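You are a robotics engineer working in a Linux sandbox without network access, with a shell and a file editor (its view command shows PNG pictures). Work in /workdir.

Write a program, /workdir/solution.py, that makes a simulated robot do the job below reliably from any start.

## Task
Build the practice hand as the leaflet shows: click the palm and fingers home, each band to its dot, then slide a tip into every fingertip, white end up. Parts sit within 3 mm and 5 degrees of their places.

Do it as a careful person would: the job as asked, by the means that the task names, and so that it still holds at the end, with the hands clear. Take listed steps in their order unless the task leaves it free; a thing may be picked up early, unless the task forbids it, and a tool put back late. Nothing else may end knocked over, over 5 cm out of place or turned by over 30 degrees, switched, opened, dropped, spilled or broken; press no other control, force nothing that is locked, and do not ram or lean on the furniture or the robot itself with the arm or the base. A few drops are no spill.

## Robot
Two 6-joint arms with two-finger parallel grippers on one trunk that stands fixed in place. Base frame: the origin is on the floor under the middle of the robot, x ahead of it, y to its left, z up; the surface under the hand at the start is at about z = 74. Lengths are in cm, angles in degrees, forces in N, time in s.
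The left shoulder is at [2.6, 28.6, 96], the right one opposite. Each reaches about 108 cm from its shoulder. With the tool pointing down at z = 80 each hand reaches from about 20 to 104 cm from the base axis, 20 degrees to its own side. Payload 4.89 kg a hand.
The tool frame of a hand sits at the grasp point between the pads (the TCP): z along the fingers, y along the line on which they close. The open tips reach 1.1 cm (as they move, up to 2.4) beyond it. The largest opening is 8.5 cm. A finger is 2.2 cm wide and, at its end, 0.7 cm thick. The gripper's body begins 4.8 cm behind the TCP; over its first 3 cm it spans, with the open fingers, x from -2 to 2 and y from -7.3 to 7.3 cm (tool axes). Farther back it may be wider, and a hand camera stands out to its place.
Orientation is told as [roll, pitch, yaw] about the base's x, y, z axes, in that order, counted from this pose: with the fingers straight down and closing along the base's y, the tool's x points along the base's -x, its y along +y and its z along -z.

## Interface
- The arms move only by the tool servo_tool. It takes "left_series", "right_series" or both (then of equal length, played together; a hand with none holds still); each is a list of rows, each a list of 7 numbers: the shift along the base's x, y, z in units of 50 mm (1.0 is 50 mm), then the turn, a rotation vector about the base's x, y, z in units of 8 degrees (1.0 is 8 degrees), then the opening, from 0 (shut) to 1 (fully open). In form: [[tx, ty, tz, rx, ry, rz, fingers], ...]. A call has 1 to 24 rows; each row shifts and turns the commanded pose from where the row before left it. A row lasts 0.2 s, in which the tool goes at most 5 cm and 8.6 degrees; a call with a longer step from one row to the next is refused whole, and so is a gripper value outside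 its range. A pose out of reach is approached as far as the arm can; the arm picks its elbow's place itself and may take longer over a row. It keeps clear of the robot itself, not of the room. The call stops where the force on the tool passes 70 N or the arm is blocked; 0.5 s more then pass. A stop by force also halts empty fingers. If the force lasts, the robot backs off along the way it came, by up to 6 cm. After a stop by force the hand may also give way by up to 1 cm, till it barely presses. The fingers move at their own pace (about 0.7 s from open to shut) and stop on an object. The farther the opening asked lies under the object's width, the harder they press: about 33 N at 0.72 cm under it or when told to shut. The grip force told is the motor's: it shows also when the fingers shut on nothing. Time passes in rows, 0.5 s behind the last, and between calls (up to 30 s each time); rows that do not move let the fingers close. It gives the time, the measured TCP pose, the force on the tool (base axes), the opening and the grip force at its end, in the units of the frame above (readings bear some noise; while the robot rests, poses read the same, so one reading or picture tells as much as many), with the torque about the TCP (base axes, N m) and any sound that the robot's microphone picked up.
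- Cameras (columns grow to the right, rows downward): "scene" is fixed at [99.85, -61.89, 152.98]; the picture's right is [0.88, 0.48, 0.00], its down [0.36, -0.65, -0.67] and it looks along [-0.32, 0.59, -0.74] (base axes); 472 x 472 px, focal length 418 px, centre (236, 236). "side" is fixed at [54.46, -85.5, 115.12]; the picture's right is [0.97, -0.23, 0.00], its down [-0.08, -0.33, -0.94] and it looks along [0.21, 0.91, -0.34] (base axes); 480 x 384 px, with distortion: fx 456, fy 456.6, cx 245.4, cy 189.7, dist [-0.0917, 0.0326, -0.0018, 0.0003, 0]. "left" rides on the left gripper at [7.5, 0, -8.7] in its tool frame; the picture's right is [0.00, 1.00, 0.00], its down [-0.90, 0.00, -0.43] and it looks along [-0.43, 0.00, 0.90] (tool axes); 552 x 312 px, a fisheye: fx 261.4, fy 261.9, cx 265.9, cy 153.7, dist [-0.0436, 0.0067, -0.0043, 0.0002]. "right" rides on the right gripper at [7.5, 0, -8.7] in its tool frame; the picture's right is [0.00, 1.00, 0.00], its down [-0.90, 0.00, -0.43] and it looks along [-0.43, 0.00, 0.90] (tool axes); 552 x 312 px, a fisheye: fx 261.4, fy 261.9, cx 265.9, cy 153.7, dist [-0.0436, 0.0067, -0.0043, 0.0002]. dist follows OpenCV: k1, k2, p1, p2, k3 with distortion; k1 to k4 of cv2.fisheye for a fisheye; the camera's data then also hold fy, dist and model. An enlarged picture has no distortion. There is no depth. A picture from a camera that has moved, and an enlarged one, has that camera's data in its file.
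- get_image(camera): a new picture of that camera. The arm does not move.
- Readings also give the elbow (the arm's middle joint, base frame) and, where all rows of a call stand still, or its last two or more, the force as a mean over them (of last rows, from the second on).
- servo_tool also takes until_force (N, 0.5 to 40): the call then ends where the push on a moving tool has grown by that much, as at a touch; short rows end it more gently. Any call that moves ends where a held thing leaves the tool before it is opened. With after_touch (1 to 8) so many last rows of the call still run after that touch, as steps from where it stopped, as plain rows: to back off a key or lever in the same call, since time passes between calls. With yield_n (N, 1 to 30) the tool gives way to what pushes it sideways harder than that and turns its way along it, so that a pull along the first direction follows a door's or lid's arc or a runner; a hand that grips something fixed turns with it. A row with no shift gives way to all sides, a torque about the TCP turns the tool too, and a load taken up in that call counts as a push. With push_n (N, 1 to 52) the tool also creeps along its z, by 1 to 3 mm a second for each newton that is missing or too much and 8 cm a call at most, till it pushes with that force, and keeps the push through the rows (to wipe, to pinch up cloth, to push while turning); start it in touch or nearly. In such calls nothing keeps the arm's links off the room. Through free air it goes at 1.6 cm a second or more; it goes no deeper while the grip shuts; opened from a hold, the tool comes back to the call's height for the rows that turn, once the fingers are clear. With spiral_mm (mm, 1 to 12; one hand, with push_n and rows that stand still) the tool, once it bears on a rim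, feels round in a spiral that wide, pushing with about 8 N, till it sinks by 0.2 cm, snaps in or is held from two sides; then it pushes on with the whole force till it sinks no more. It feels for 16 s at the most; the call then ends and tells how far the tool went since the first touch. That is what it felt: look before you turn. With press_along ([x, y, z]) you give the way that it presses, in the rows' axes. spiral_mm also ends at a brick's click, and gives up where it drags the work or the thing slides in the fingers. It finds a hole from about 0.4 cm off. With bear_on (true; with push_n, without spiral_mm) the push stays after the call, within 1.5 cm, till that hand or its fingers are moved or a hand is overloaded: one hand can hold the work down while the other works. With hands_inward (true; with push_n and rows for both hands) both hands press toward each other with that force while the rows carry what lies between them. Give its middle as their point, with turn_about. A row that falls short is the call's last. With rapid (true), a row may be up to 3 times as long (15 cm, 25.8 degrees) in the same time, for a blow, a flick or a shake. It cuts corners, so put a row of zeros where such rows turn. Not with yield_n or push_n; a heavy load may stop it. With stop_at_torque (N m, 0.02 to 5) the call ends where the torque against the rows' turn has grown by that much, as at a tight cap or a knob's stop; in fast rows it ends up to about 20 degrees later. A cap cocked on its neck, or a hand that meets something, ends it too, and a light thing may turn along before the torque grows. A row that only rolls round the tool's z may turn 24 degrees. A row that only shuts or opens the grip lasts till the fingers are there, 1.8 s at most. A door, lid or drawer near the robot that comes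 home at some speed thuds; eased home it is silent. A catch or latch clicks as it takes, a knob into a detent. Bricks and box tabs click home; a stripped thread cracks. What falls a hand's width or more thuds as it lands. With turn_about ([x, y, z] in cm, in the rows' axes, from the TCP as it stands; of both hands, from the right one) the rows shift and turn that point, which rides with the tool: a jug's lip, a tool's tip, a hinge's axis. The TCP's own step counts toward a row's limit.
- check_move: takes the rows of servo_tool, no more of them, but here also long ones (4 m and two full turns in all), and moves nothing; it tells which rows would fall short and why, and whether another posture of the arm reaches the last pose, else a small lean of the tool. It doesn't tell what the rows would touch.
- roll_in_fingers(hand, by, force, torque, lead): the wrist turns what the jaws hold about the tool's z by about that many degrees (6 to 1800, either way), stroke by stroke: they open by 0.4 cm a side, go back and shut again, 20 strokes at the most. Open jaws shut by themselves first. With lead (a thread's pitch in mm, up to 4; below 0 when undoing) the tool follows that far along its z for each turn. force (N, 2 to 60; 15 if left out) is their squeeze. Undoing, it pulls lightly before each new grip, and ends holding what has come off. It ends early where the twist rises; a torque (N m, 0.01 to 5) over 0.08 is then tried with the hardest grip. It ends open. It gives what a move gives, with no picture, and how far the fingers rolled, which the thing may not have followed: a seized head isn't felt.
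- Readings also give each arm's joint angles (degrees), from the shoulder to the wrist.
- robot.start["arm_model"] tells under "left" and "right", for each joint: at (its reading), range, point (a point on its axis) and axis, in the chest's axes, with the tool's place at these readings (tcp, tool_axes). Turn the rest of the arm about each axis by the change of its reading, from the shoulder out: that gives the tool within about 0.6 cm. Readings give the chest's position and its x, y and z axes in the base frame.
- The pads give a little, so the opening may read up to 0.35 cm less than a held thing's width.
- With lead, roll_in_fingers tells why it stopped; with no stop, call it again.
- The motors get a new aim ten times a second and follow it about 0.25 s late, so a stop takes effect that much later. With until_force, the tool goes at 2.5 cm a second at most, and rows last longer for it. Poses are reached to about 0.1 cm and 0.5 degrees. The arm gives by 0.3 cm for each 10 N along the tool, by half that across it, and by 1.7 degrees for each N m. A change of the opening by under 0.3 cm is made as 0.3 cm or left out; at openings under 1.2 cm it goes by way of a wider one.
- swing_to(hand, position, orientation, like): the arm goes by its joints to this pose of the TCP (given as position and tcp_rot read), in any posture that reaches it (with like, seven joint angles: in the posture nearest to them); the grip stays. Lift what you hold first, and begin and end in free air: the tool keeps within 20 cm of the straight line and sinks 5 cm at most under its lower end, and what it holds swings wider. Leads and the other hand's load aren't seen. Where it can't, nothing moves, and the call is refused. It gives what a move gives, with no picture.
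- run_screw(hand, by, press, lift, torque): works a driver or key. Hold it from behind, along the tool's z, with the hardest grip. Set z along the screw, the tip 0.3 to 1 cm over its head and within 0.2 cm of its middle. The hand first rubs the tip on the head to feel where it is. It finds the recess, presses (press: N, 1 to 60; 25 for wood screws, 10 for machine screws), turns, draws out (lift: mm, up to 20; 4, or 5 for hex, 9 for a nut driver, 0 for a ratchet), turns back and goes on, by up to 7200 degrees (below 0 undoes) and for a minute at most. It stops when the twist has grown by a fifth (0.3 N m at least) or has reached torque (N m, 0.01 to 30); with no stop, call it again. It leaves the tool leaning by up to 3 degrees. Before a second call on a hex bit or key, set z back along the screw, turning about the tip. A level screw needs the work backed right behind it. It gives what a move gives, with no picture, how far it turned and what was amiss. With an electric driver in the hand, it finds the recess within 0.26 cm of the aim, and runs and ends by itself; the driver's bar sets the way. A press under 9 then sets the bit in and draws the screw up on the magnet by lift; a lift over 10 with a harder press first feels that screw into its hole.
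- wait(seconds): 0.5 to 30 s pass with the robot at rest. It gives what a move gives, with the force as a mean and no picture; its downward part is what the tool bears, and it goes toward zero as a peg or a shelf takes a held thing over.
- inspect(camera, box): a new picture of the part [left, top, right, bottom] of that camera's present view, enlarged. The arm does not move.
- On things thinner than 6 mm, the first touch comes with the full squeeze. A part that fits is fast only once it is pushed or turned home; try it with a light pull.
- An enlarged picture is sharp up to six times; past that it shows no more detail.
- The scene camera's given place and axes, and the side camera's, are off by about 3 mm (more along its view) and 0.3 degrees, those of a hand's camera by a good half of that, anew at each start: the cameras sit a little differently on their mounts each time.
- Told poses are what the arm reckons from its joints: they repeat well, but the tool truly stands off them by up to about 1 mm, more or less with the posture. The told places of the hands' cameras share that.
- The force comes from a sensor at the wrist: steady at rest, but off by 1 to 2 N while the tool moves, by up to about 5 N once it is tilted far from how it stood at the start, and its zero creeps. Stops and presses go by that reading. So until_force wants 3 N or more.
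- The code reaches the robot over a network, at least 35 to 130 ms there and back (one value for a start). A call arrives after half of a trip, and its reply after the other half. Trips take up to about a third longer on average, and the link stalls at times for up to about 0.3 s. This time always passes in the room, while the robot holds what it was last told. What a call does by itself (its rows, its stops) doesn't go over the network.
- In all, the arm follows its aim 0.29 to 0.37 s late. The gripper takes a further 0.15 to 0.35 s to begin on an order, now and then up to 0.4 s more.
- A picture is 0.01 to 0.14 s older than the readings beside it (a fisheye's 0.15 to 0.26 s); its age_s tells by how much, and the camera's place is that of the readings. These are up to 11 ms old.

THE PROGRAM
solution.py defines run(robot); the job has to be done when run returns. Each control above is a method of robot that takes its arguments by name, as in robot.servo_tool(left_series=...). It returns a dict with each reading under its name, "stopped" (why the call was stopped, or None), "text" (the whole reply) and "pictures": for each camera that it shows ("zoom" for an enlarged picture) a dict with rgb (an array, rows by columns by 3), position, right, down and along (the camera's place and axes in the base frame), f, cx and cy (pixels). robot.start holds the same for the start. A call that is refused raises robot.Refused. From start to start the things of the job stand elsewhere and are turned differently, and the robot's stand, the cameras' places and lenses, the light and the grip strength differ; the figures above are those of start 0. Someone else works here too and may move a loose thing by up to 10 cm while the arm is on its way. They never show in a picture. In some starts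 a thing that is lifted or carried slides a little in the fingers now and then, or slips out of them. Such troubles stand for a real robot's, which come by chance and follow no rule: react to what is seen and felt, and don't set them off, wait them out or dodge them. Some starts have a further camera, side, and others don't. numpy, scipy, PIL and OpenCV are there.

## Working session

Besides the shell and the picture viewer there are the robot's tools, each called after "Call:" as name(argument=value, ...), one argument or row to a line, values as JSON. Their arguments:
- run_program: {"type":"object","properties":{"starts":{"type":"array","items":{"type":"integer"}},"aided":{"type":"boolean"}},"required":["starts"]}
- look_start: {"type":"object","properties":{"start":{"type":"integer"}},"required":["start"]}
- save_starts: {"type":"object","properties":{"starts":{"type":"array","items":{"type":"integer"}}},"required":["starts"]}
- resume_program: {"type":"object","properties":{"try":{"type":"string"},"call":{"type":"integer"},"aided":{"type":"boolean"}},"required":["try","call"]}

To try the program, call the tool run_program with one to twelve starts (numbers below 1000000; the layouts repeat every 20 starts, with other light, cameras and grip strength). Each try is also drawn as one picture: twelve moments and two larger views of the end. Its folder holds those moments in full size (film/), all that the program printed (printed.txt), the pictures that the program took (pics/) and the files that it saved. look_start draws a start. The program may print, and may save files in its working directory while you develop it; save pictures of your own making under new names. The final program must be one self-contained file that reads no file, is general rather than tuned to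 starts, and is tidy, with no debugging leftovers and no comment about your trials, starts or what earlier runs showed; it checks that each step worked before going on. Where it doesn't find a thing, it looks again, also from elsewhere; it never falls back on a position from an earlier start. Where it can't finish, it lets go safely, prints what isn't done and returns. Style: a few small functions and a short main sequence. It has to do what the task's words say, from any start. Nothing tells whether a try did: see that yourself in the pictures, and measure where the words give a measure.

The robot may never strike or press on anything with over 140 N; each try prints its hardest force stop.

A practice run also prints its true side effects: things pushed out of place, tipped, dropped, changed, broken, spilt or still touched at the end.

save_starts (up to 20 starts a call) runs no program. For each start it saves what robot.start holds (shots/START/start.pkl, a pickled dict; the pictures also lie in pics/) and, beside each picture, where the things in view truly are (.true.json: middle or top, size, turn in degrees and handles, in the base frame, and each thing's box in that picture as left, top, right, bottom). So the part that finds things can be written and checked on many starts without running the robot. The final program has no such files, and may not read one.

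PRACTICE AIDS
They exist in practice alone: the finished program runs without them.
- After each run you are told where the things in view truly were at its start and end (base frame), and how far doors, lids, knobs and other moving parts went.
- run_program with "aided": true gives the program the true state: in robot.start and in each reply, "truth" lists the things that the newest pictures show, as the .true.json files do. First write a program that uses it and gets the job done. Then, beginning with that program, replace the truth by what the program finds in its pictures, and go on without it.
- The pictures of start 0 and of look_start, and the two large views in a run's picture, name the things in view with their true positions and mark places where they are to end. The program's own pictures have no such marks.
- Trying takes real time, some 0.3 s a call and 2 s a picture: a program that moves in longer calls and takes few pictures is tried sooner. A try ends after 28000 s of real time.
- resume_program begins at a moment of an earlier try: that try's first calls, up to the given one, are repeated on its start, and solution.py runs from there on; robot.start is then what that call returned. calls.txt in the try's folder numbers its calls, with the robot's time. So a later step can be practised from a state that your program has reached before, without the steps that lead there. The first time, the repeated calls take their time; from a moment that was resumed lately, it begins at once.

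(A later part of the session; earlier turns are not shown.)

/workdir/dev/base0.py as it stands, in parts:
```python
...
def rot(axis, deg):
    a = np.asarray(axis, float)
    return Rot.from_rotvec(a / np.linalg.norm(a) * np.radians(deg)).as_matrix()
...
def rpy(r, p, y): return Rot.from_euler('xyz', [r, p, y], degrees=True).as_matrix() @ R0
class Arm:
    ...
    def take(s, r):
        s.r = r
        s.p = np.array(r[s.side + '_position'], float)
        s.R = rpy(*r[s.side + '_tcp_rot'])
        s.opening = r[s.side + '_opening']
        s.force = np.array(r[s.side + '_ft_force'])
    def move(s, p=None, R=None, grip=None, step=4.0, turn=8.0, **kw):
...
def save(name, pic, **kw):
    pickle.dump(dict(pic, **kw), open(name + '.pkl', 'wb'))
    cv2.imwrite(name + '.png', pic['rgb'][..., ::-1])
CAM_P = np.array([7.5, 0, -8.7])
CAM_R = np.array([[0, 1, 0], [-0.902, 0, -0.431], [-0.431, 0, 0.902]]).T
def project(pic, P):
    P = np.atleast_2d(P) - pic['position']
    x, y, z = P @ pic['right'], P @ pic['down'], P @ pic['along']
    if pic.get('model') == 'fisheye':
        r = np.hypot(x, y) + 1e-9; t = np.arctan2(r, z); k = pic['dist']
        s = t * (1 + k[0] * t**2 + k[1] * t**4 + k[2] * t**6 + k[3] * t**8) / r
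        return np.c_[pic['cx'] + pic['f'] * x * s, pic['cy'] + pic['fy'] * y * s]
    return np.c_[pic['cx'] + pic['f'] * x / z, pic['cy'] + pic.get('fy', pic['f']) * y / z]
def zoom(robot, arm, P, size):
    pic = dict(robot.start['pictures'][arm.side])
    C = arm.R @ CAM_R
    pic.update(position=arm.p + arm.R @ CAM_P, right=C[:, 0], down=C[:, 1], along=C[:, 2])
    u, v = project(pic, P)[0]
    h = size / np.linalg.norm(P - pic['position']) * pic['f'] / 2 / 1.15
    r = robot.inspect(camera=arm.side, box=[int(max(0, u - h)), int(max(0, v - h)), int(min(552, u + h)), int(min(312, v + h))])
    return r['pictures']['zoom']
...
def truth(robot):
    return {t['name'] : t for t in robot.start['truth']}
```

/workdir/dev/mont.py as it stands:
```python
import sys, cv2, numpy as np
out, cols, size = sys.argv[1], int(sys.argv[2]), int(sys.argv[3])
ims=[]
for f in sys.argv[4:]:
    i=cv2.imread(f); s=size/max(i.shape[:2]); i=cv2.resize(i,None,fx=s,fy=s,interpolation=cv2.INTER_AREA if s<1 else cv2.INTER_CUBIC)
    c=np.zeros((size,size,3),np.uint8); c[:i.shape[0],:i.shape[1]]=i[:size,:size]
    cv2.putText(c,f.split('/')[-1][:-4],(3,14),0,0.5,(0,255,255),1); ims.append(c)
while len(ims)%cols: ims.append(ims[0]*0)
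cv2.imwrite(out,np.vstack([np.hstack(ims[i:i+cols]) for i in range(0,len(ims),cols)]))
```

View /workdir/v/m.png

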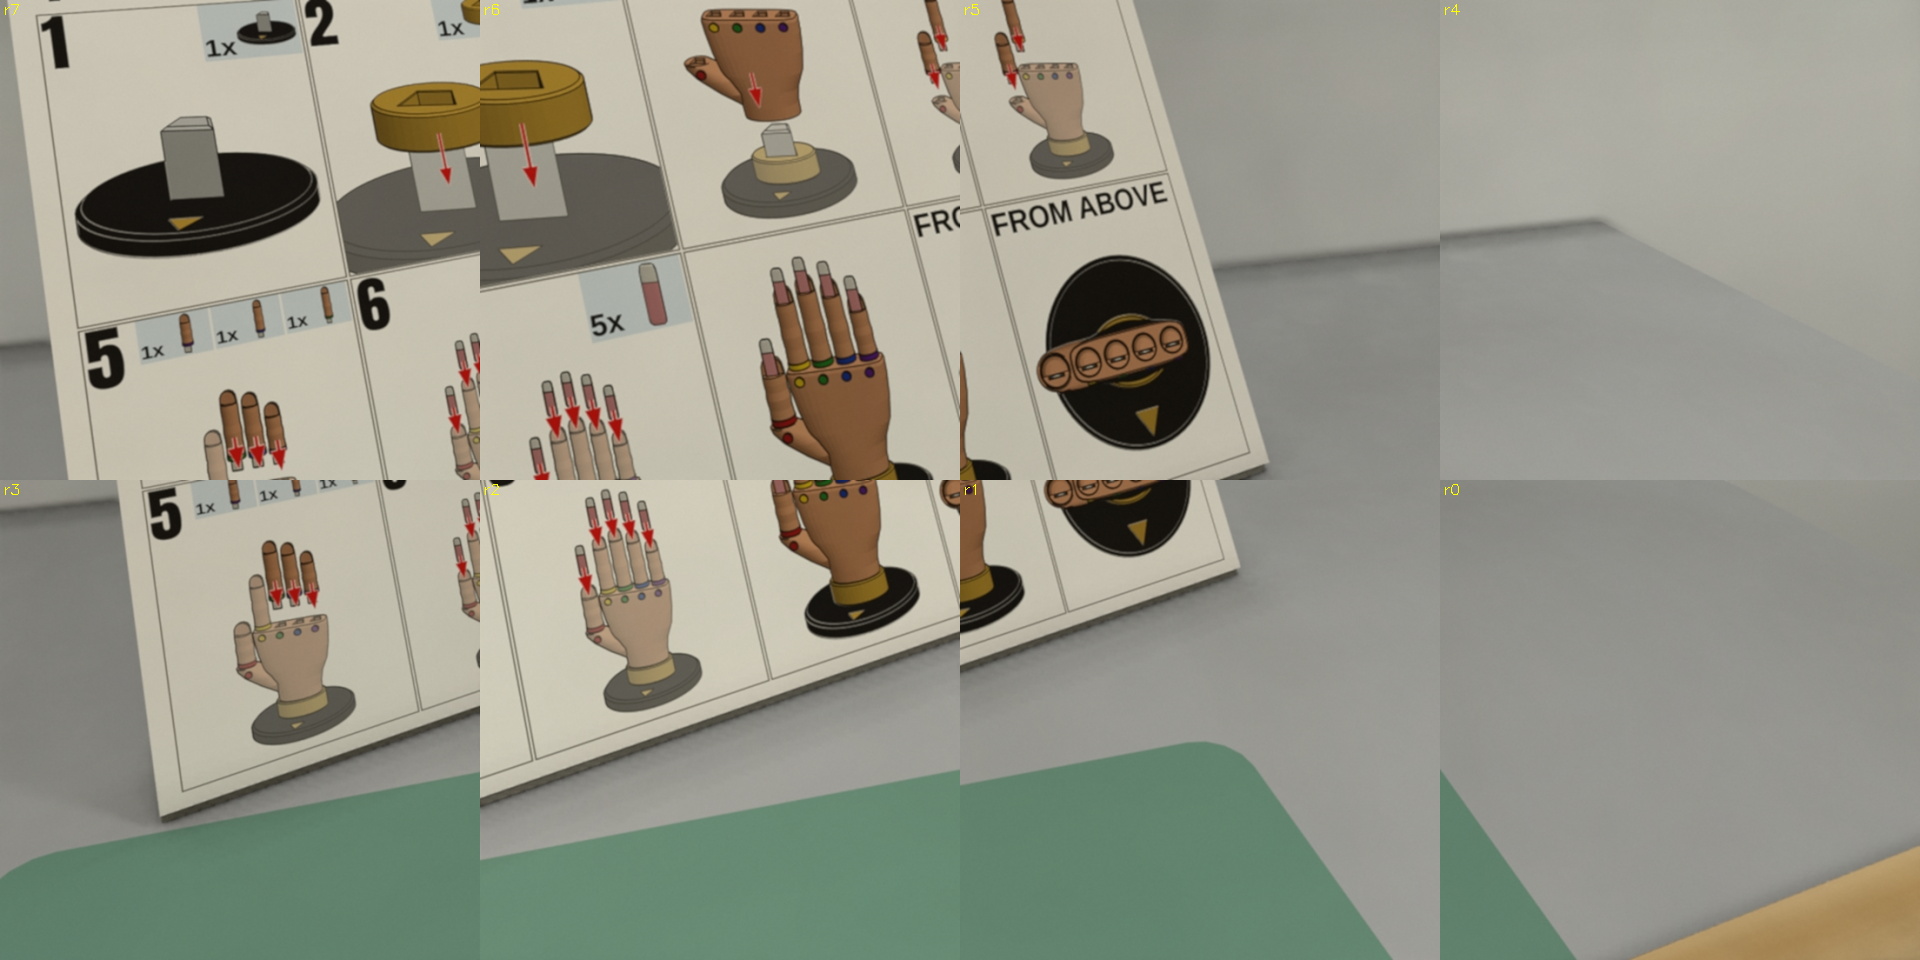

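View /workdir/v/m2.png

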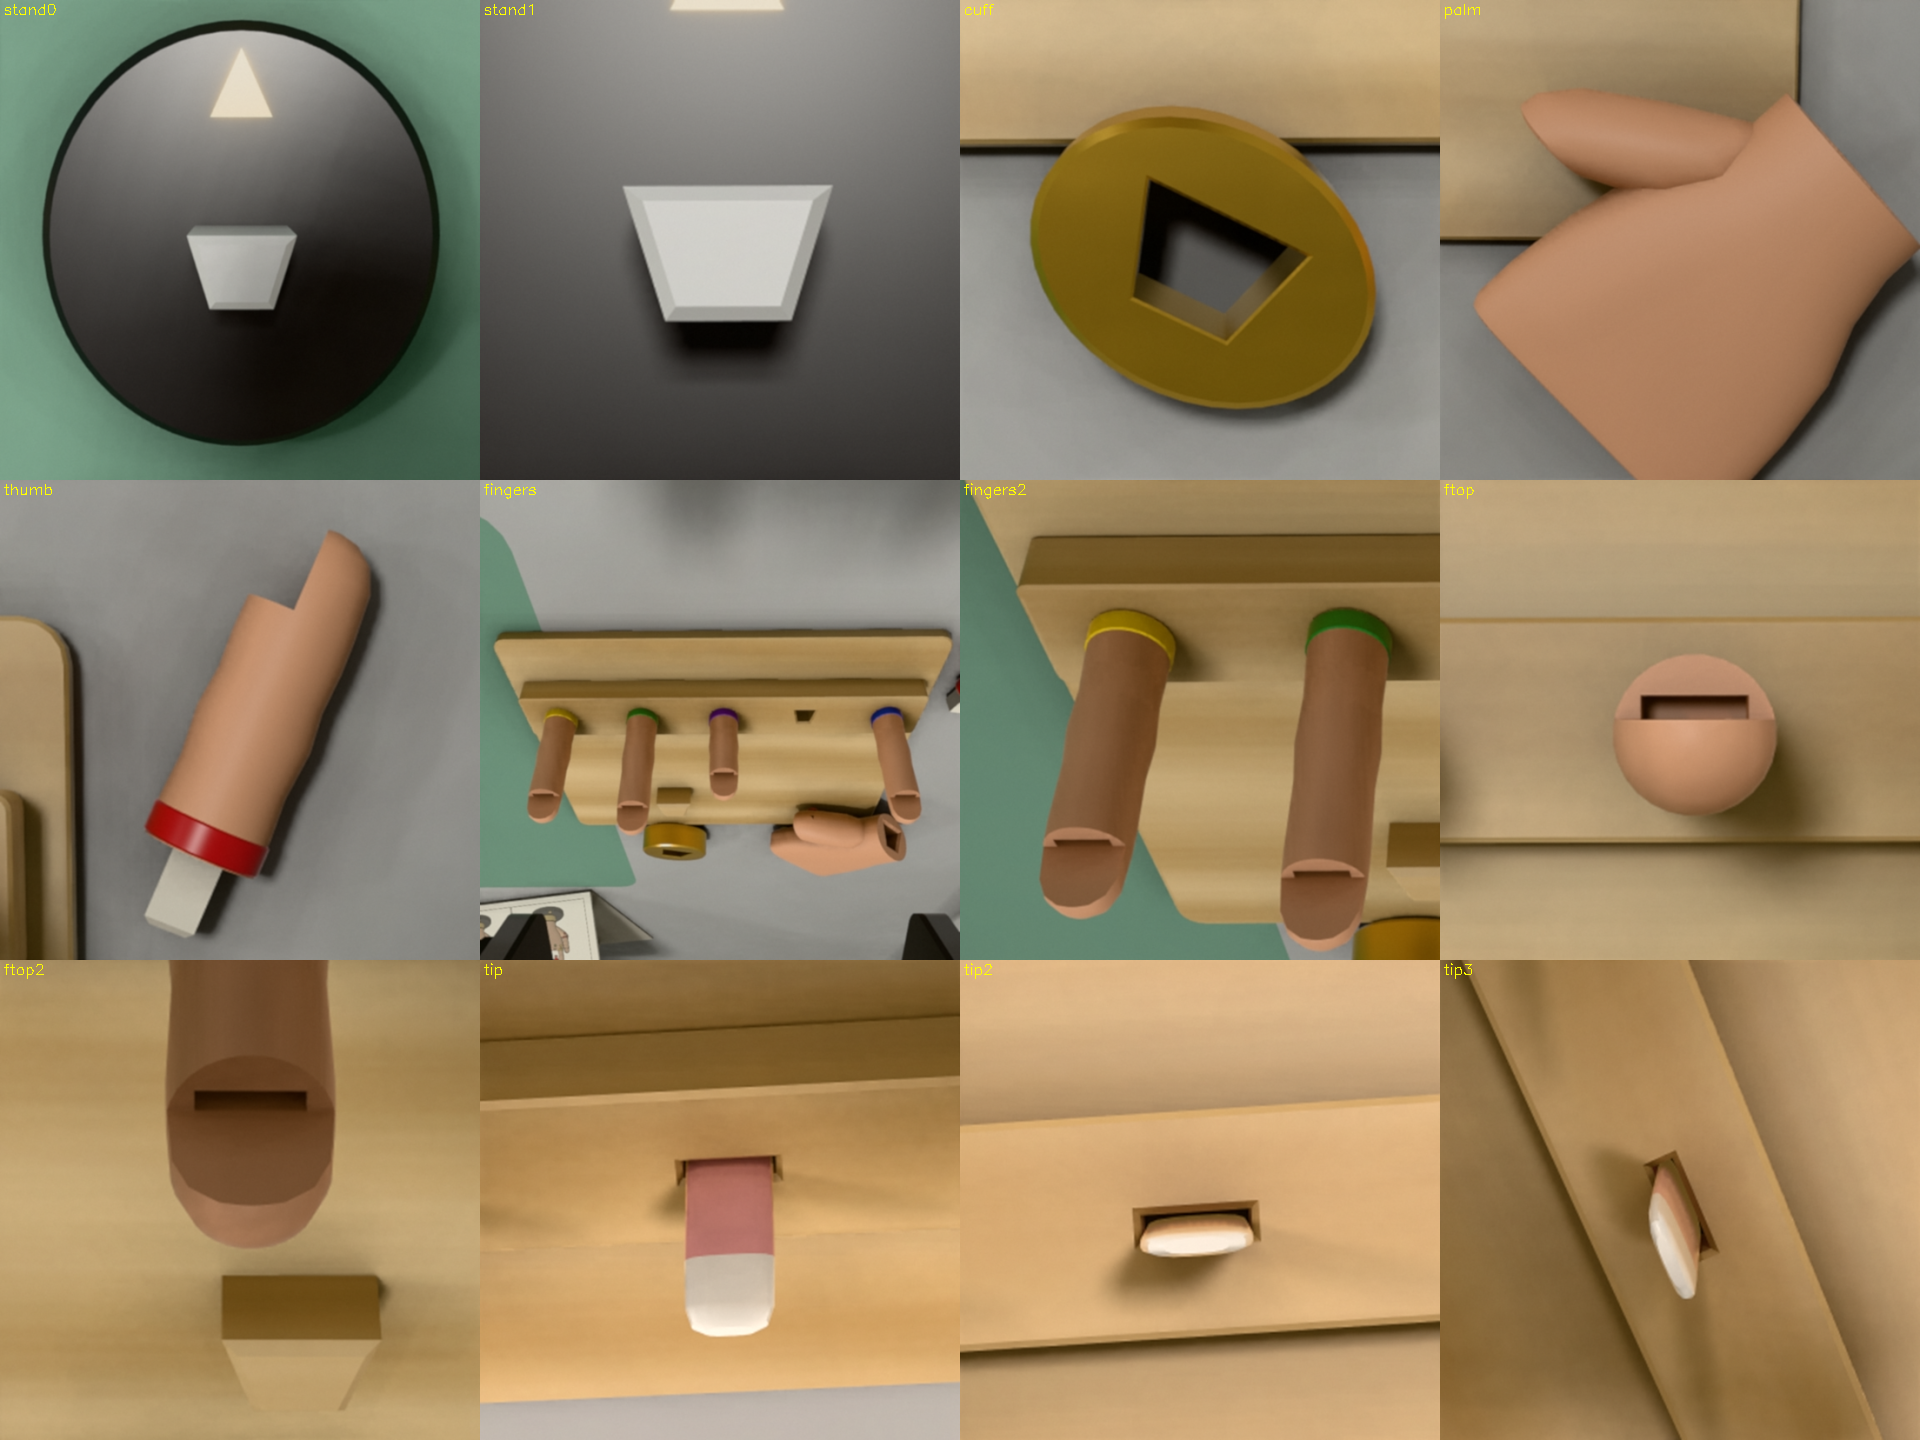

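```bash
cd /workdir; cat > dev/e1.py <<'EOF'
def run(robot):
    L, Rr = Arm(robot, 'left'), Arm(robot, 'right')
    T = truth(robot)
    Rr.move([50,-45,105])
    def show(tag): print(tag, L.r['time'], L.p, L.r['left_tcp_rot'], L.force)
    L.move([60,10,100], rpy(0,0,0)); show('moved')
    for i in range(3): L.take(robot.wait(seconds=0.5)); show('wait')
    for d in (0,0,0.02,0.02,0.02,0.05,0.05,-0.05,-0.05,0.1,-0.1,1,-1):
        L.take(robot.servo_tool(left_series=[[d/5,0,0,0,0,0,1]])); show(f'step {d}')
        L.take(robot.wait(seconds=0.5)); show('   wait')
    def shot(name,P,R,dist,off,size):
        P=np.array(P,float)
        L.move(np.r_[L.p[:2],max(L.p[2],97)])
        C = R @ CAM_R; d = C @ np.array([0, -np.sin(np.radians(off)), np.cos(np.radians(off))])
        q = P - d*dist - R@CAM_P
        L.move(np.r_[q[:2],max(q[2],97)],R); L.move(q,R); L.take(robot.wait(seconds=0.6))
        print(name, q.round(1), L.p, L.r['left_tcp_rot'], L.r['left_joint angles'])
        save(name, zoom(robot,L,P,size), p=L.p, R=L.R)
    S=np.array(T['hand stand']['centre'])
    for k,(pitch,yaw) in enumerate([(0,0),(0,60),(0,-60),(0,-120),(-30,0),(-30,-60),(-30,-110),(15,-150),(0,120)]):
        shot(f'stand{k}', S+[0,0,0], rot(Z,yaw)@rpy(0,pitch,0), 26, 12, 13)
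    L.move(R=rpy(0,0,0))
    P=np.array(T['practice palm']['centre'])
    for k,(pitch,yaw) in enumerate([(15,0),(-35,76),(-10,76),(-35,30),(-35,-14),(-35,-60),(-35,-104),(-10,-104)]):
        shot(f'palm{k}', P, rot(Z,yaw)@rpy(0,pitch,0), 28, 8, 14)
    L.move(R=rpy(0,0,0))
    P=np.array(T['gold wrist cuff']['centre'])
    for k,(pitch,yaw) in enumerate([(15,0),(-15,-60),(-15,-110)]):
        shot(f'cuff{k}', P, rot(Z,yaw)@rpy(0,pitch,0), 28, 8, 8)
    L.move(R=rpy(0,0,0))
    P=np.array(T['practice thumb']['centre'])
    for k,(pitch,yaw) in enumerate([(15,0),(-15,-40),(-15,40),(-15,-110)]):
        shot(f'thumb{k}', P, rot(Z,yaw)@rpy(0,pitch,0), 26, 8, 9)
    L.move(R=rpy(0,0,0))
    for n in ('index','middle','ring','little'):
        P=np.array(T[n+' finger']['centre'])+[0,0,.6]
        for k,(pitch,yaw) in enumerate([(-40,0),(-20,-50),(-5,40)]):
            shot(f'{n}{k}', P, rot(Z,yaw)@rpy(0,pitch,0), 26, 8, 11)
EOF
cat dev/base0.py dev/e1.py > solution.py
```

```text
(no output)
```

Call:
run_program(
  starts=[4],
  aided=true,
)

```text
start 4: the program ran to its end; ended at 241 s after 215 calls; force stops 0; side effects: none; picture: runs/004_start4/film.png
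truly, at the start (base frame, cm): hand stand middle [68.3, 4.0, 77.1], turned -90.0 degrees; gold wrist cuff middle [75.7, 47.0, 75.1], turned 161.0 degrees; long french tip middle [63.8, -14.7, 77.0], turned -72.0 degrees; long french tip middle [65.4, -19.5, 77.0], turned -72.0 degrees; long french tip middle [67.1, -24.2, 77.0], turned -72.0 degrees; long french tip middle [68.6, -29.0, 77.0], turned -72.0 degrees; long french tip middle [70.0, -33.8, 77.0], turned -72.0 degrees; practice palm middle [69.1, 30.7, 79.7], turned -14.0 degrees; practice thumb middle [50.7, 29.4, 75.3], turned -134.0 degrees; index finger middle [56.9, 22.6, 79.4], turned -95.0 degrees; middle finger middle [57.3, 27.6, 79.8], turned -95.0 degrees; ring finger middle [58.6, 42.5, 79.5], turned -95.0 degrees; little finger middle [57.7, 32.6, 78.7], turned -95.0 degrees; left practice hand parts board middle [63.2, 32.1, 75.3], turned -95.0 degrees; right practice hand parts board middle [67.0, -24.2, 75.1], turned -72.0 degrees
truly, at the end (base frame, cm): hand stand middle [68.3, 4.0, 77.1], turned -90.0 degrees; gold wrist cuff middle [75.7, 47.0, 75.1], turned 161.0 degrees; long french tip middle [63.8, -14.7, 77.0], turned -72.0 degrees; long french tip middle [65.4, -19.5, 77.0], turned -72.0 degrees; long french tip middle [67.1, -24.2, 77.0], turned -72.0 degrees; long french tip middle [68.6, -29.0, 77.0], turned -72.0 degrees; long french tip middle [70.0, -33.8, 77.0], turned -72.0 degrees; practice palm middle [69.1, 30.7, 79.7], turned -14.0 degrees; practice thumb middle [50.7, 29.4, 75.3], turned -134.0 degrees; index finger middle [56.9, 22.6, 79.4], turned -95.0 degrees; middle finger middle [57.3, 27.6, 79.8], turned -95.0 degrees; ring finger middle [58.6, 42.5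, 79.5], turned -95.0 degrees; little finger middle [57.7, 32.6, 78.7], turned -95.0 degrees; left practice hand parts board middle [63.2, 32.1, 75.3], turned -95.0 degrees; right practice hand parts board middle [67.0, -24.2, 75.1], turned -72.0 degrees
e arm was blocked; the commanded pose is now the measured one
STOPPED stopped in row 3 (left hand): the arm was blocked (forearm on something outside); the commanded pose is now the measured one
cuff1 [72.9 51.8 92.2] [76.46 47.34 96.59] [-3.6, 1.0, -28.9] [-15.9, 32.5, 0.0, 73.0, 102.3, 88.1, -44.9]
STOPPED stopped in row 5 (left hand): the arm was blocked (forearm on something outside); the commanded pose is now the measured one
STOPPED stopped in row 3 (left hand): the arm was blocked (forearm on something outside); the commanded pose is now the measured one
cuff2 [77.6 52.2 92.2] [76.83 46.9  96.41] [-5.3, -4.4, -56.0] [-16.8, 32.9, 0.0, 72.8, 101.9, 84.3, -73.2]
thumb0 [54.5 29.4 90.9] [54.54 29.36 90.97] [0.1, 15.3, -0.1] [-0.8, 15.5, 0.0, 105.1, 105.3, 90.3, -0.8]
thumb1 [47.3 32.3 90.7] [47.15 32.26 90.75] [-0.2, -15.2, -40.0] [-12.6, -7.1, 0.0, 138.0, 140.1, 77.9, -51.6]
thumb2 [47.3 26.5 90.7] [47.21 26.56 90.71] [0.3, -15.0, 39.7] [9.2, 0.0, 0.0, 131.7, 141.5, 101.4, 48.0]
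thumb3 [52.2 33.6 90.7] [52.22 33.58 90.76] [-0.3, -14.8, -110.0] [-12.9, 6.4, 0.0, 118.8, 116.8, 77.8, -123.9]
index0 [46.3 22.6 92.1] [46.3  22.62 92.15] [0.0, -40.0, 0.1] [12.9, 1.9, 0.0, 148.6, 189.8, 98.4, 10.1]
index1 [53.2 27.1 95. ] [53.22 27.01 94.99] [0.4, -20.0, -50.1] [-6.5, -1.6, 0.0, 127.1, 137.2, 73.7, -54.8]
index2 [55.6 21.5 96. ] [55.56 21.4  95.98] [0.1, -4.7, 40.4] [9.8, 8.8, 0.0, 109.2, 121.0, 93.7, 50.1]
middle0 [46.7 27.6 92.5] [46.76 27.63 92.49] [-0.2, -40.1, 0.1] [2.0, -2.3, 0.0, 152.1, 189.8, 91.2, 1.6]
middle1 [53.6 32.1 95.4] [53.59 32.1  95.3 ] [0.2, -20.4, -50.1] [-13.8, -2.9, 0.0, 127.2, 133.8, 71.8, -62.3]
middle2 [56.  26.5 96.4] [55.91 26.55 96.4 ] [0.0, -4.8, 39.7] [3.9, 6.4, 0.0, 111.5, 121.4, 93.3, 43.5]
ring0 [48.  42.5 92.2] [48.02 42.56 92.19] [0.1, -39.6, 0.2] [-31.2, -8.6, 0.0, 155.9, 182.7, 70.9, -24.8]
STOPPED stopped in row 7 (left hand): the arm was blocked; the commanded pose is now the measured one
ring1 [54.9 47.  95.1] [54.85 46.9  95.16] [0.0, -20.1, -50.0] [-31.9, -0.1, 0.0, 122.7, 125.5, 70.1, -81.4]
ring2 [57.3 41.4 96.1] [57.23 41.34 96.15] [-0.1, -4.9, 40.0] [-13.4, 4.7, 0.0, 114.1, 123.3, 92.1, 26.5]
little0 [47.1 32.6 91.4] [47.14 32.6  91.37] [-0.5, -40.2, 0.6] [-9.4, -2.2, 0.0, 155.5, 193.2, 83.8, -6.8]
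little1 [54.  37.1 94.3] [53.95 37.09 94.26] [0.4, -19.9, -49.8] [-20.1, -2.0, 0.0, 127.5, 133.0, 71.5, -68.6]
little2 [56.4 31.5 95.3] [56.37 31.44 95.34] [0.2, -5.1, 39.8] [-1.7, 6.0, 0.0, 113.9, 123.8, 93.3, 38.0]
```

```bash
cd /workdir/runs/004_start4; head -62 printed.txt | cut -c1-170;  python3 ../../dev/mont.py ../../v/m.png 4 400 palm?.png
```

```text
moved 4.9 [ 60.02  10.1  100.  ] [0.0, 0.0, 0.0] [-0.5 -0.5 -1. ]
wait 5.9 [ 60.02  10.1  100.  ] [0.0, 0.0, 0.0] [-0.2 -0.2 -0.5]
wait 7.0 [ 60.02  10.1  100.  ] [0.0, 0.0, 0.0] [-0.4 -0.4 -0.8]
wait 8.0 [ 60.02  10.1  100.  ] [0.0, 0.0, 0.0] [-0.2 -0.6 -0.5]
step 0 9.8 [59.96  9.95 99.98] [0.0, 0.0, 0.0] [-0.4 -0.4 -0.8]
   wait 10.8 [59.97  9.95 99.99] [0.0, 0.0, 0.0] [-0.6 -0.3 -0.8]
step 0 11.7 [59.97  9.95 99.99] [0.0, 0.0, 0.0] [-0.1 -0.3 -0.8]
   wait 12.7 [59.96  9.95 99.98] [0.0, 0.0, 0.0] [-0.2 -0.4 -0.8]
step 0.02 13.6 [59.97  9.95 99.99] [0.0, 0.0, 0.0] [-0.1 -0.4 -0.8]
   wait 14.7 [59.96  9.95 99.98] [0.0, 0.0, 0.0] [-0.5 -0.3 -0.9]
step 0.02 15.6 [60.05 10.02 99.99] [0.0, 0.0, 0.0] [-0.6 -0.7 -0.5]
   wait 16.6 [60.05 10.02 99.99] [0.0, 0.0, 0.0] [-0.5 -0.8 -0.5]
step 0.02 17.5 [60.05 10.02 99.99] [0.0, 0.0, 0.0] [-0.7 -1.2 -0.6]
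   wait 18.5 [60.05 10.02 99.99] [0.0, 0.0, 0.0] [-0.7 -0.9 -0.4]
step 0.05 19.4 [60.05 10.02 99.99] [0.0, 0.0, 0.0] [-0.5 -0.8 -0.7]
   wait 20.5 [60.05 10.02 99.99] [0.0, 0.0, 0.0] [-0.6 -0.6 -0.6]
step 0.05 21.4 [ 60.16   9.99 100.  ] [0.0, 0.0, 0.0] [-0.8 -0.3 -0.3]
   wait 22.4 [ 60.16   9.99 100.01] [0.0, 0.0, 0.0] [-0.5 -0.4 -0.3]
step -0.05 23.4 [ 60.16   9.99 100.01] [0.0, 0.0, 0.0] [-0.8 -0.4 -0.2]
   wait 24.4 [ 60.16   9.99 100.01] [0.0, 0.0, 0.0] [-0.6 -0.3 -0.3]
step -0.05 25.3 [ 60.02  10.01 100.01] [0.0, 0.0, 0.0] [-0.3 -0.2  0.1]
   wait 26.3 [ 60.03  10.01 100.  ] [0.0, 0.0, 0.0] [-0.4 -0.3 -0.4]
step 0.1 27.2 [60.16  9.98 99.98] [0.0, 0.0, 0.0] [-0.2 -0.6  0.1]
   wait 28.3 [60.16  9.98 99.99] [0.0, 0.0, 0.0] [-0.3 -0.5 -0.3]
step -0.1 29.1 [ 60.01  10.   100.01] [0.0, 0.0, 0.0] [ 0.  -0.7 -0.4]
   wait 30.2 [ 60.01  10.01 100.  ] [0.0, 0.0, 0.0] [-0.2 -0.2 -0.2]
step 1 31.1 [61.09  9.99 99.98] [0.0, 0.0, 0.0] [-0.4 -0.5 -0.5]
   wait 32.1 [61.08  9.99 99.97] [0.0, 0.0, 0.0] [-0.7 -0.5 -0.1]
step -1 33.0 [ 60.01   9.93 100.03] [0.0, 0.0, 0.0] [ 0.3 -0.3 -0.5]
   wait 34.0 [ 60.02   9.93 100.02] [0.0, 0.0, 0.0] [ 0.3 -0.3 -0.1]
stand0 [69.7  4.  93.7] [69.71  4.07 93.62] [0.0, 0.0, 0.0] [20.4, 37.1, 0.0, 70.9, 107.9, 90.0, 20.4]
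stand1 [69.   5.2 93.7] [68.96  5.23 93.66] [0.0, 0.0, 60.1] [19.7, 35.4, 0.0, 73.5, 108.9, 90.0, 79.8]
stand2 [69.   2.8 93.7] [69.02  2.74 93.77] [0.0, 0.0, -59.9] [21.5, 37.2, 0.0, 70.4, 107.6, 90.0, -38.4]
stand3 [67.6  2.8 93.7] [67.55  2.79 93.61] [0.0, 0.0, -119.6] [21.9, 35.5, 0.0, 73.5, 109.0, 90.0, -97.7]
stand4 [61.2  4.  92.2] [61.22  4.05 92.15] [0.1, -30.1, 0.1] [27.9, 24.6, 0.0, 107.1, 158.7, 103.7, 24.8]
stand5 [64.8 10.1 92.2] [64.67 10.05 92.15] [0.0, -30.0, -60.4] [8.5, 22.3, 0.0, 108.4, 150.4, 66.9, -47.8]
stand6 [70.7 10.6 92.2] [70.75 10.64 92.14] [-0.4, -30.0, -109.8] [5.5, 35.8, 0.0, 78.1, 105.3, 61.2, -106.6]
stand7 [63.4  1.2 92.7] [63.39  1.16 92.68] [0.1, 14.8, -150.0] [28.8, 30.9, 0.0, 86.0, 124.8, 102.6, -122.1]
stand8 [67.6  5.2 93.7] [65.7   3.26 97.  ] [-3.3, 7.0, 161.3] [23.5, 28.9, 0.0, 81.0, 116.7, 93.8, -175.3]
palm0 [72.9 30.7 97.3] [65.64  3.1  97.  ] [-3.3, 7.0, 161.3] [23.6, 29.0, 0.0, 80.9, 116.7, 93.9, -175.2]
palm1 [66.4 19.9 93.9] [65.54  3.11 97.  ] [-3.6, 6.6, 160.7] [23.7, 29.1, 0.0, 80.7, 116.1, 94.1, -175.6]
palm2 [68.1 26.8 97.3] [65.47  3.17 96.98] [-4.3, 6.6, 160.7] [23.9, 29.1, 0.0, 80.6, 115.9, 94.8, -175.4]
palm3 [59.5 25.2 93.9] [65.33  3.21 96.99] [-4.6, 6.2, 160.6] [24.1, 29.1, 0.0, 80.5, 115.4, 95.1, -175.3]
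palm4 [58.3 33.4 93.9] [65.28  3.27 96.97] [-5.2, 6.1, 160.6] [24.2, 29.1, 0.0, 80.5, 115.3, 95.6, -175.2]
STOPPED stopped in row 1 (left hand): the arm was blocked (forearm on something outside); the commanded pose is now the measured one
palm5 [63.6 40.3 93.9] [63.38 39.9  96.53] [0.3, -34.7, -60.8] [-26.2, 9.8, 0.0, 114.2, 126.4, 55.3, -86.1]
STOPPED stopped in row 2 (left hand): the arm was blocked; the commanded pose is now the measured one
STOPPED stopped in row 3 (left hand): the arm was blocked; the commanded pose is now the measured one
palm6 [71.8 41.5 93.9] [64.51 38.71 96.45] [0.4, -34.6, -68.6] [-24.4, 12.6, 0.0, 109.5, 120.6, 55.4, -93.3]
palm7 [70.1 34.6 97.3] [70.08 34.64 97.3 ] [0.0, -10.1, -103.7] [-9.0, 23.4, 0.0, 86.2, 105.7, 80.7, -113.1]
cuff0 [79.5 47.  92.7] [79.51 46.97 92.74] [0.1, 14.7, 0.4] [-13.2, 45.7, 0.0, 54.7, 86.0, 93.4, -12.4]
STOPPED stopped in row 6 (left hand): the arm was blocked; the commanded pose is now the measured one
STOPPED stopped in row 3 (left hand): the arm was blocked (forearm on something outside); the commanded pose is now the measured one
cuff1 [72.9 51.8 92.2] [76.46 47.34 96.59] [-3.6, 1.0, -28.9] [-15.9, 32.5, 0.0, 73.0, 102.3, 88.1, -44.9]
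STOPPED stopped in row 5 (left hand): the arm was blocked (forearm on something outside); the commanded pose is now the measured one
STOPPED stopped in row 3 (left hand): the arm was blocked (forearm on something outside); the commanded pose is now the measured one
cuff2 [77.6 52.2 92.2] [76.83 46.9  96.41] [-5.3, -4.4, -56.0] [-16.8, 32.9, 0.0, 72.8, 101.9, 84.3, -73.2]
thumb0 [54.5 29.4 90.9] [54.54 29.36 90.97] [0.1, 15.3, -0.1] [-0.8, 15.5, 0.0, 105.1, 105.3, 90.3, -0.8]
thumb1 [47.3 32.3 90.7] [47.15 32.26 90.75] [-0.2, -15.2, -40.0] [-12.6, -7.1, 0.0, 138.0, 140.1, 77.9, -51.6]
thumb2 [47.3 26.5 90.7] [47.21 26.56 90.71] [0.3, -15.0, 39.7] [9.2, 0.0, 0.0, 131.7, 141.5, 101.4, 48.0]
thumb3 [52.2 33.6 90.7] [52.22 33.58 90.76] [-0.3, -14.8, -110.0] [-12.9, 6.4, 0.0, 118.8, 116.8, 77.8, -123.9]
index0 [46.3 22.6 92.1] [46.3  22.62 92.15] [0.0, -40.0, 0.1] [12.9, 1.9, 0.0, 148.6, 189.8, 98.4, 10.1]
```

View /workdir/v/m.png

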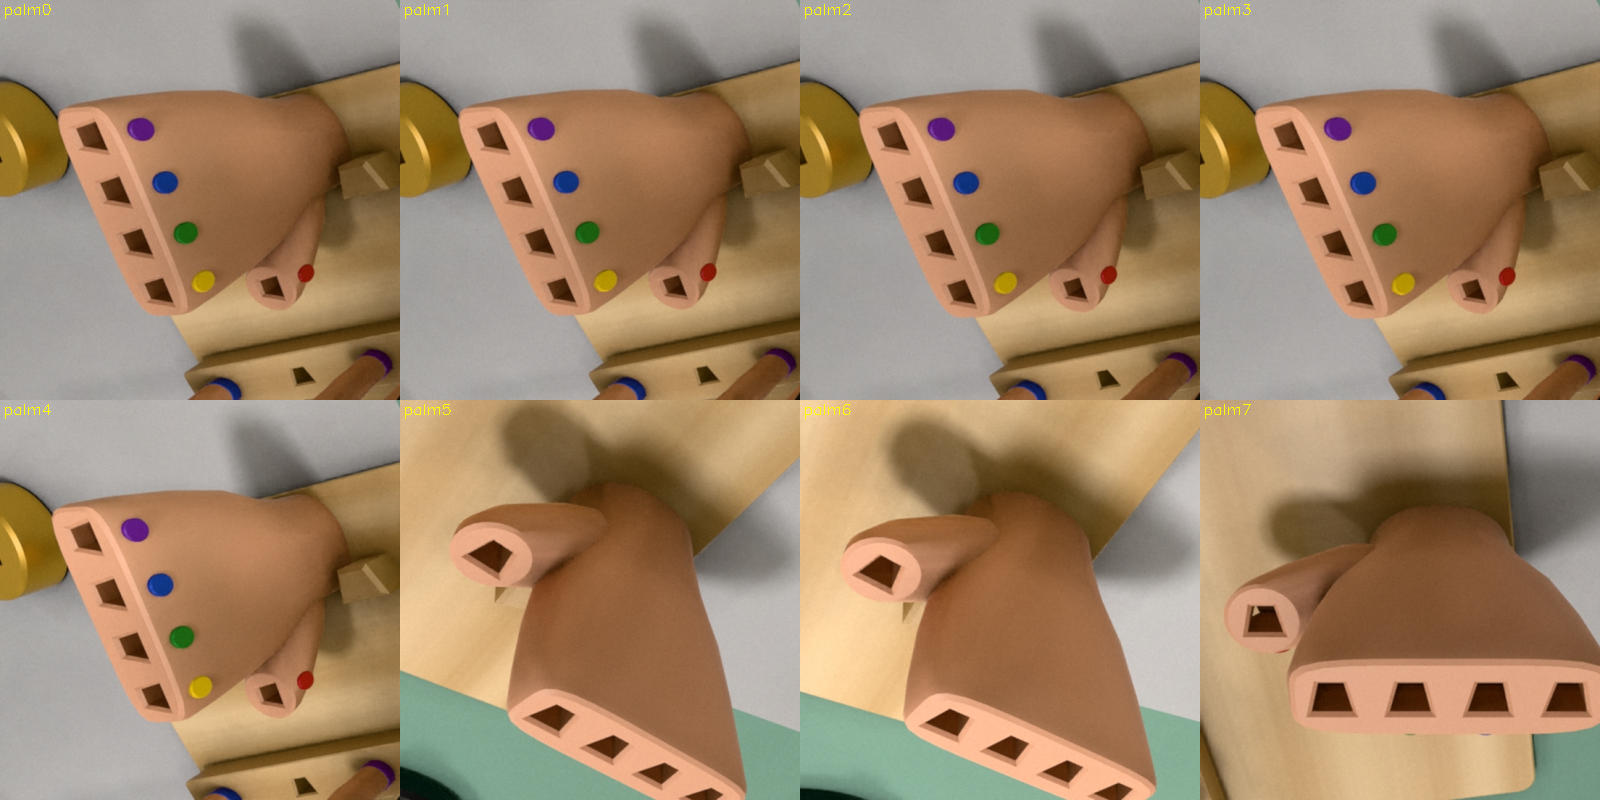

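```bash
cd /workdir; cat > dev/util.py <<'EOF'
import json,glob,pickle,numpy as np,cv2
def start(s): return pickle.load(open(f'/workdir/shots/{s}/start.pkl','rb'))
def things(s):
    th={}
    for f in glob.glob(f'/workdir/shots/{s}/pics/*.true.json'):
        for t in json.load(open(f))['things']:
            th[t['name']]=t
    return th
def grid(ims,cols):
    ims=list(ims)
    while len(ims)%cols: ims.append(ims[0]*0)
    return np.vstack([np.hstack(ims[i:i+cols]) for i in range(0,len(ims),cols)])
EOF
cd dev; python3 - <<'EOF'
from util import *
from base0 import project
ims=[]
for s in (0,2,3,7,10,17):
    S=things(s)['hand stand']['centre']; pic=start(s)['pictures']['scene']
    xs=np.arange(-40,70,.25); ys=np.arange(-70,85,.25)
    Xg,Yg=np.meshgrid(xs,ys,indexing='ij')
    P=np.c_[Xg.ravel()+S[0],Yg.ravel()+S[1],np.full(Xg.size,74.)]
    uv=project(pic,P).astype(np.float32).reshape(*Xg.shape,2)
    im=cv2.remap(pic['rgb'],uv[...,0],uv[...,1],cv2.INTER_LINEAR)
    im=np.ascontiguousarray(im[...,::-1])
    for y in range(-60,85,20):
        cv2.line(im,(int((y+70)*4),0),(int((y+70)*4),440),(0,0,255),1); cv2.putText(im,str(y),(int((y+70)*4)+2,12),0,.4,(0,255,255))
    for x in range(-20,70,20):
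        cv2.line(im,(0,int((x+40)*4)),(620,int((x+40)*4)),(0,0,255),1); cv2.putText(im,str(x),(2,int((x+40)*4)-2),0,.4,(0,255,255))
    ims.append(im)
cv2.imwrite('../v/m.png',grid(ims,3))
EOF
```

```text
(no output)
```

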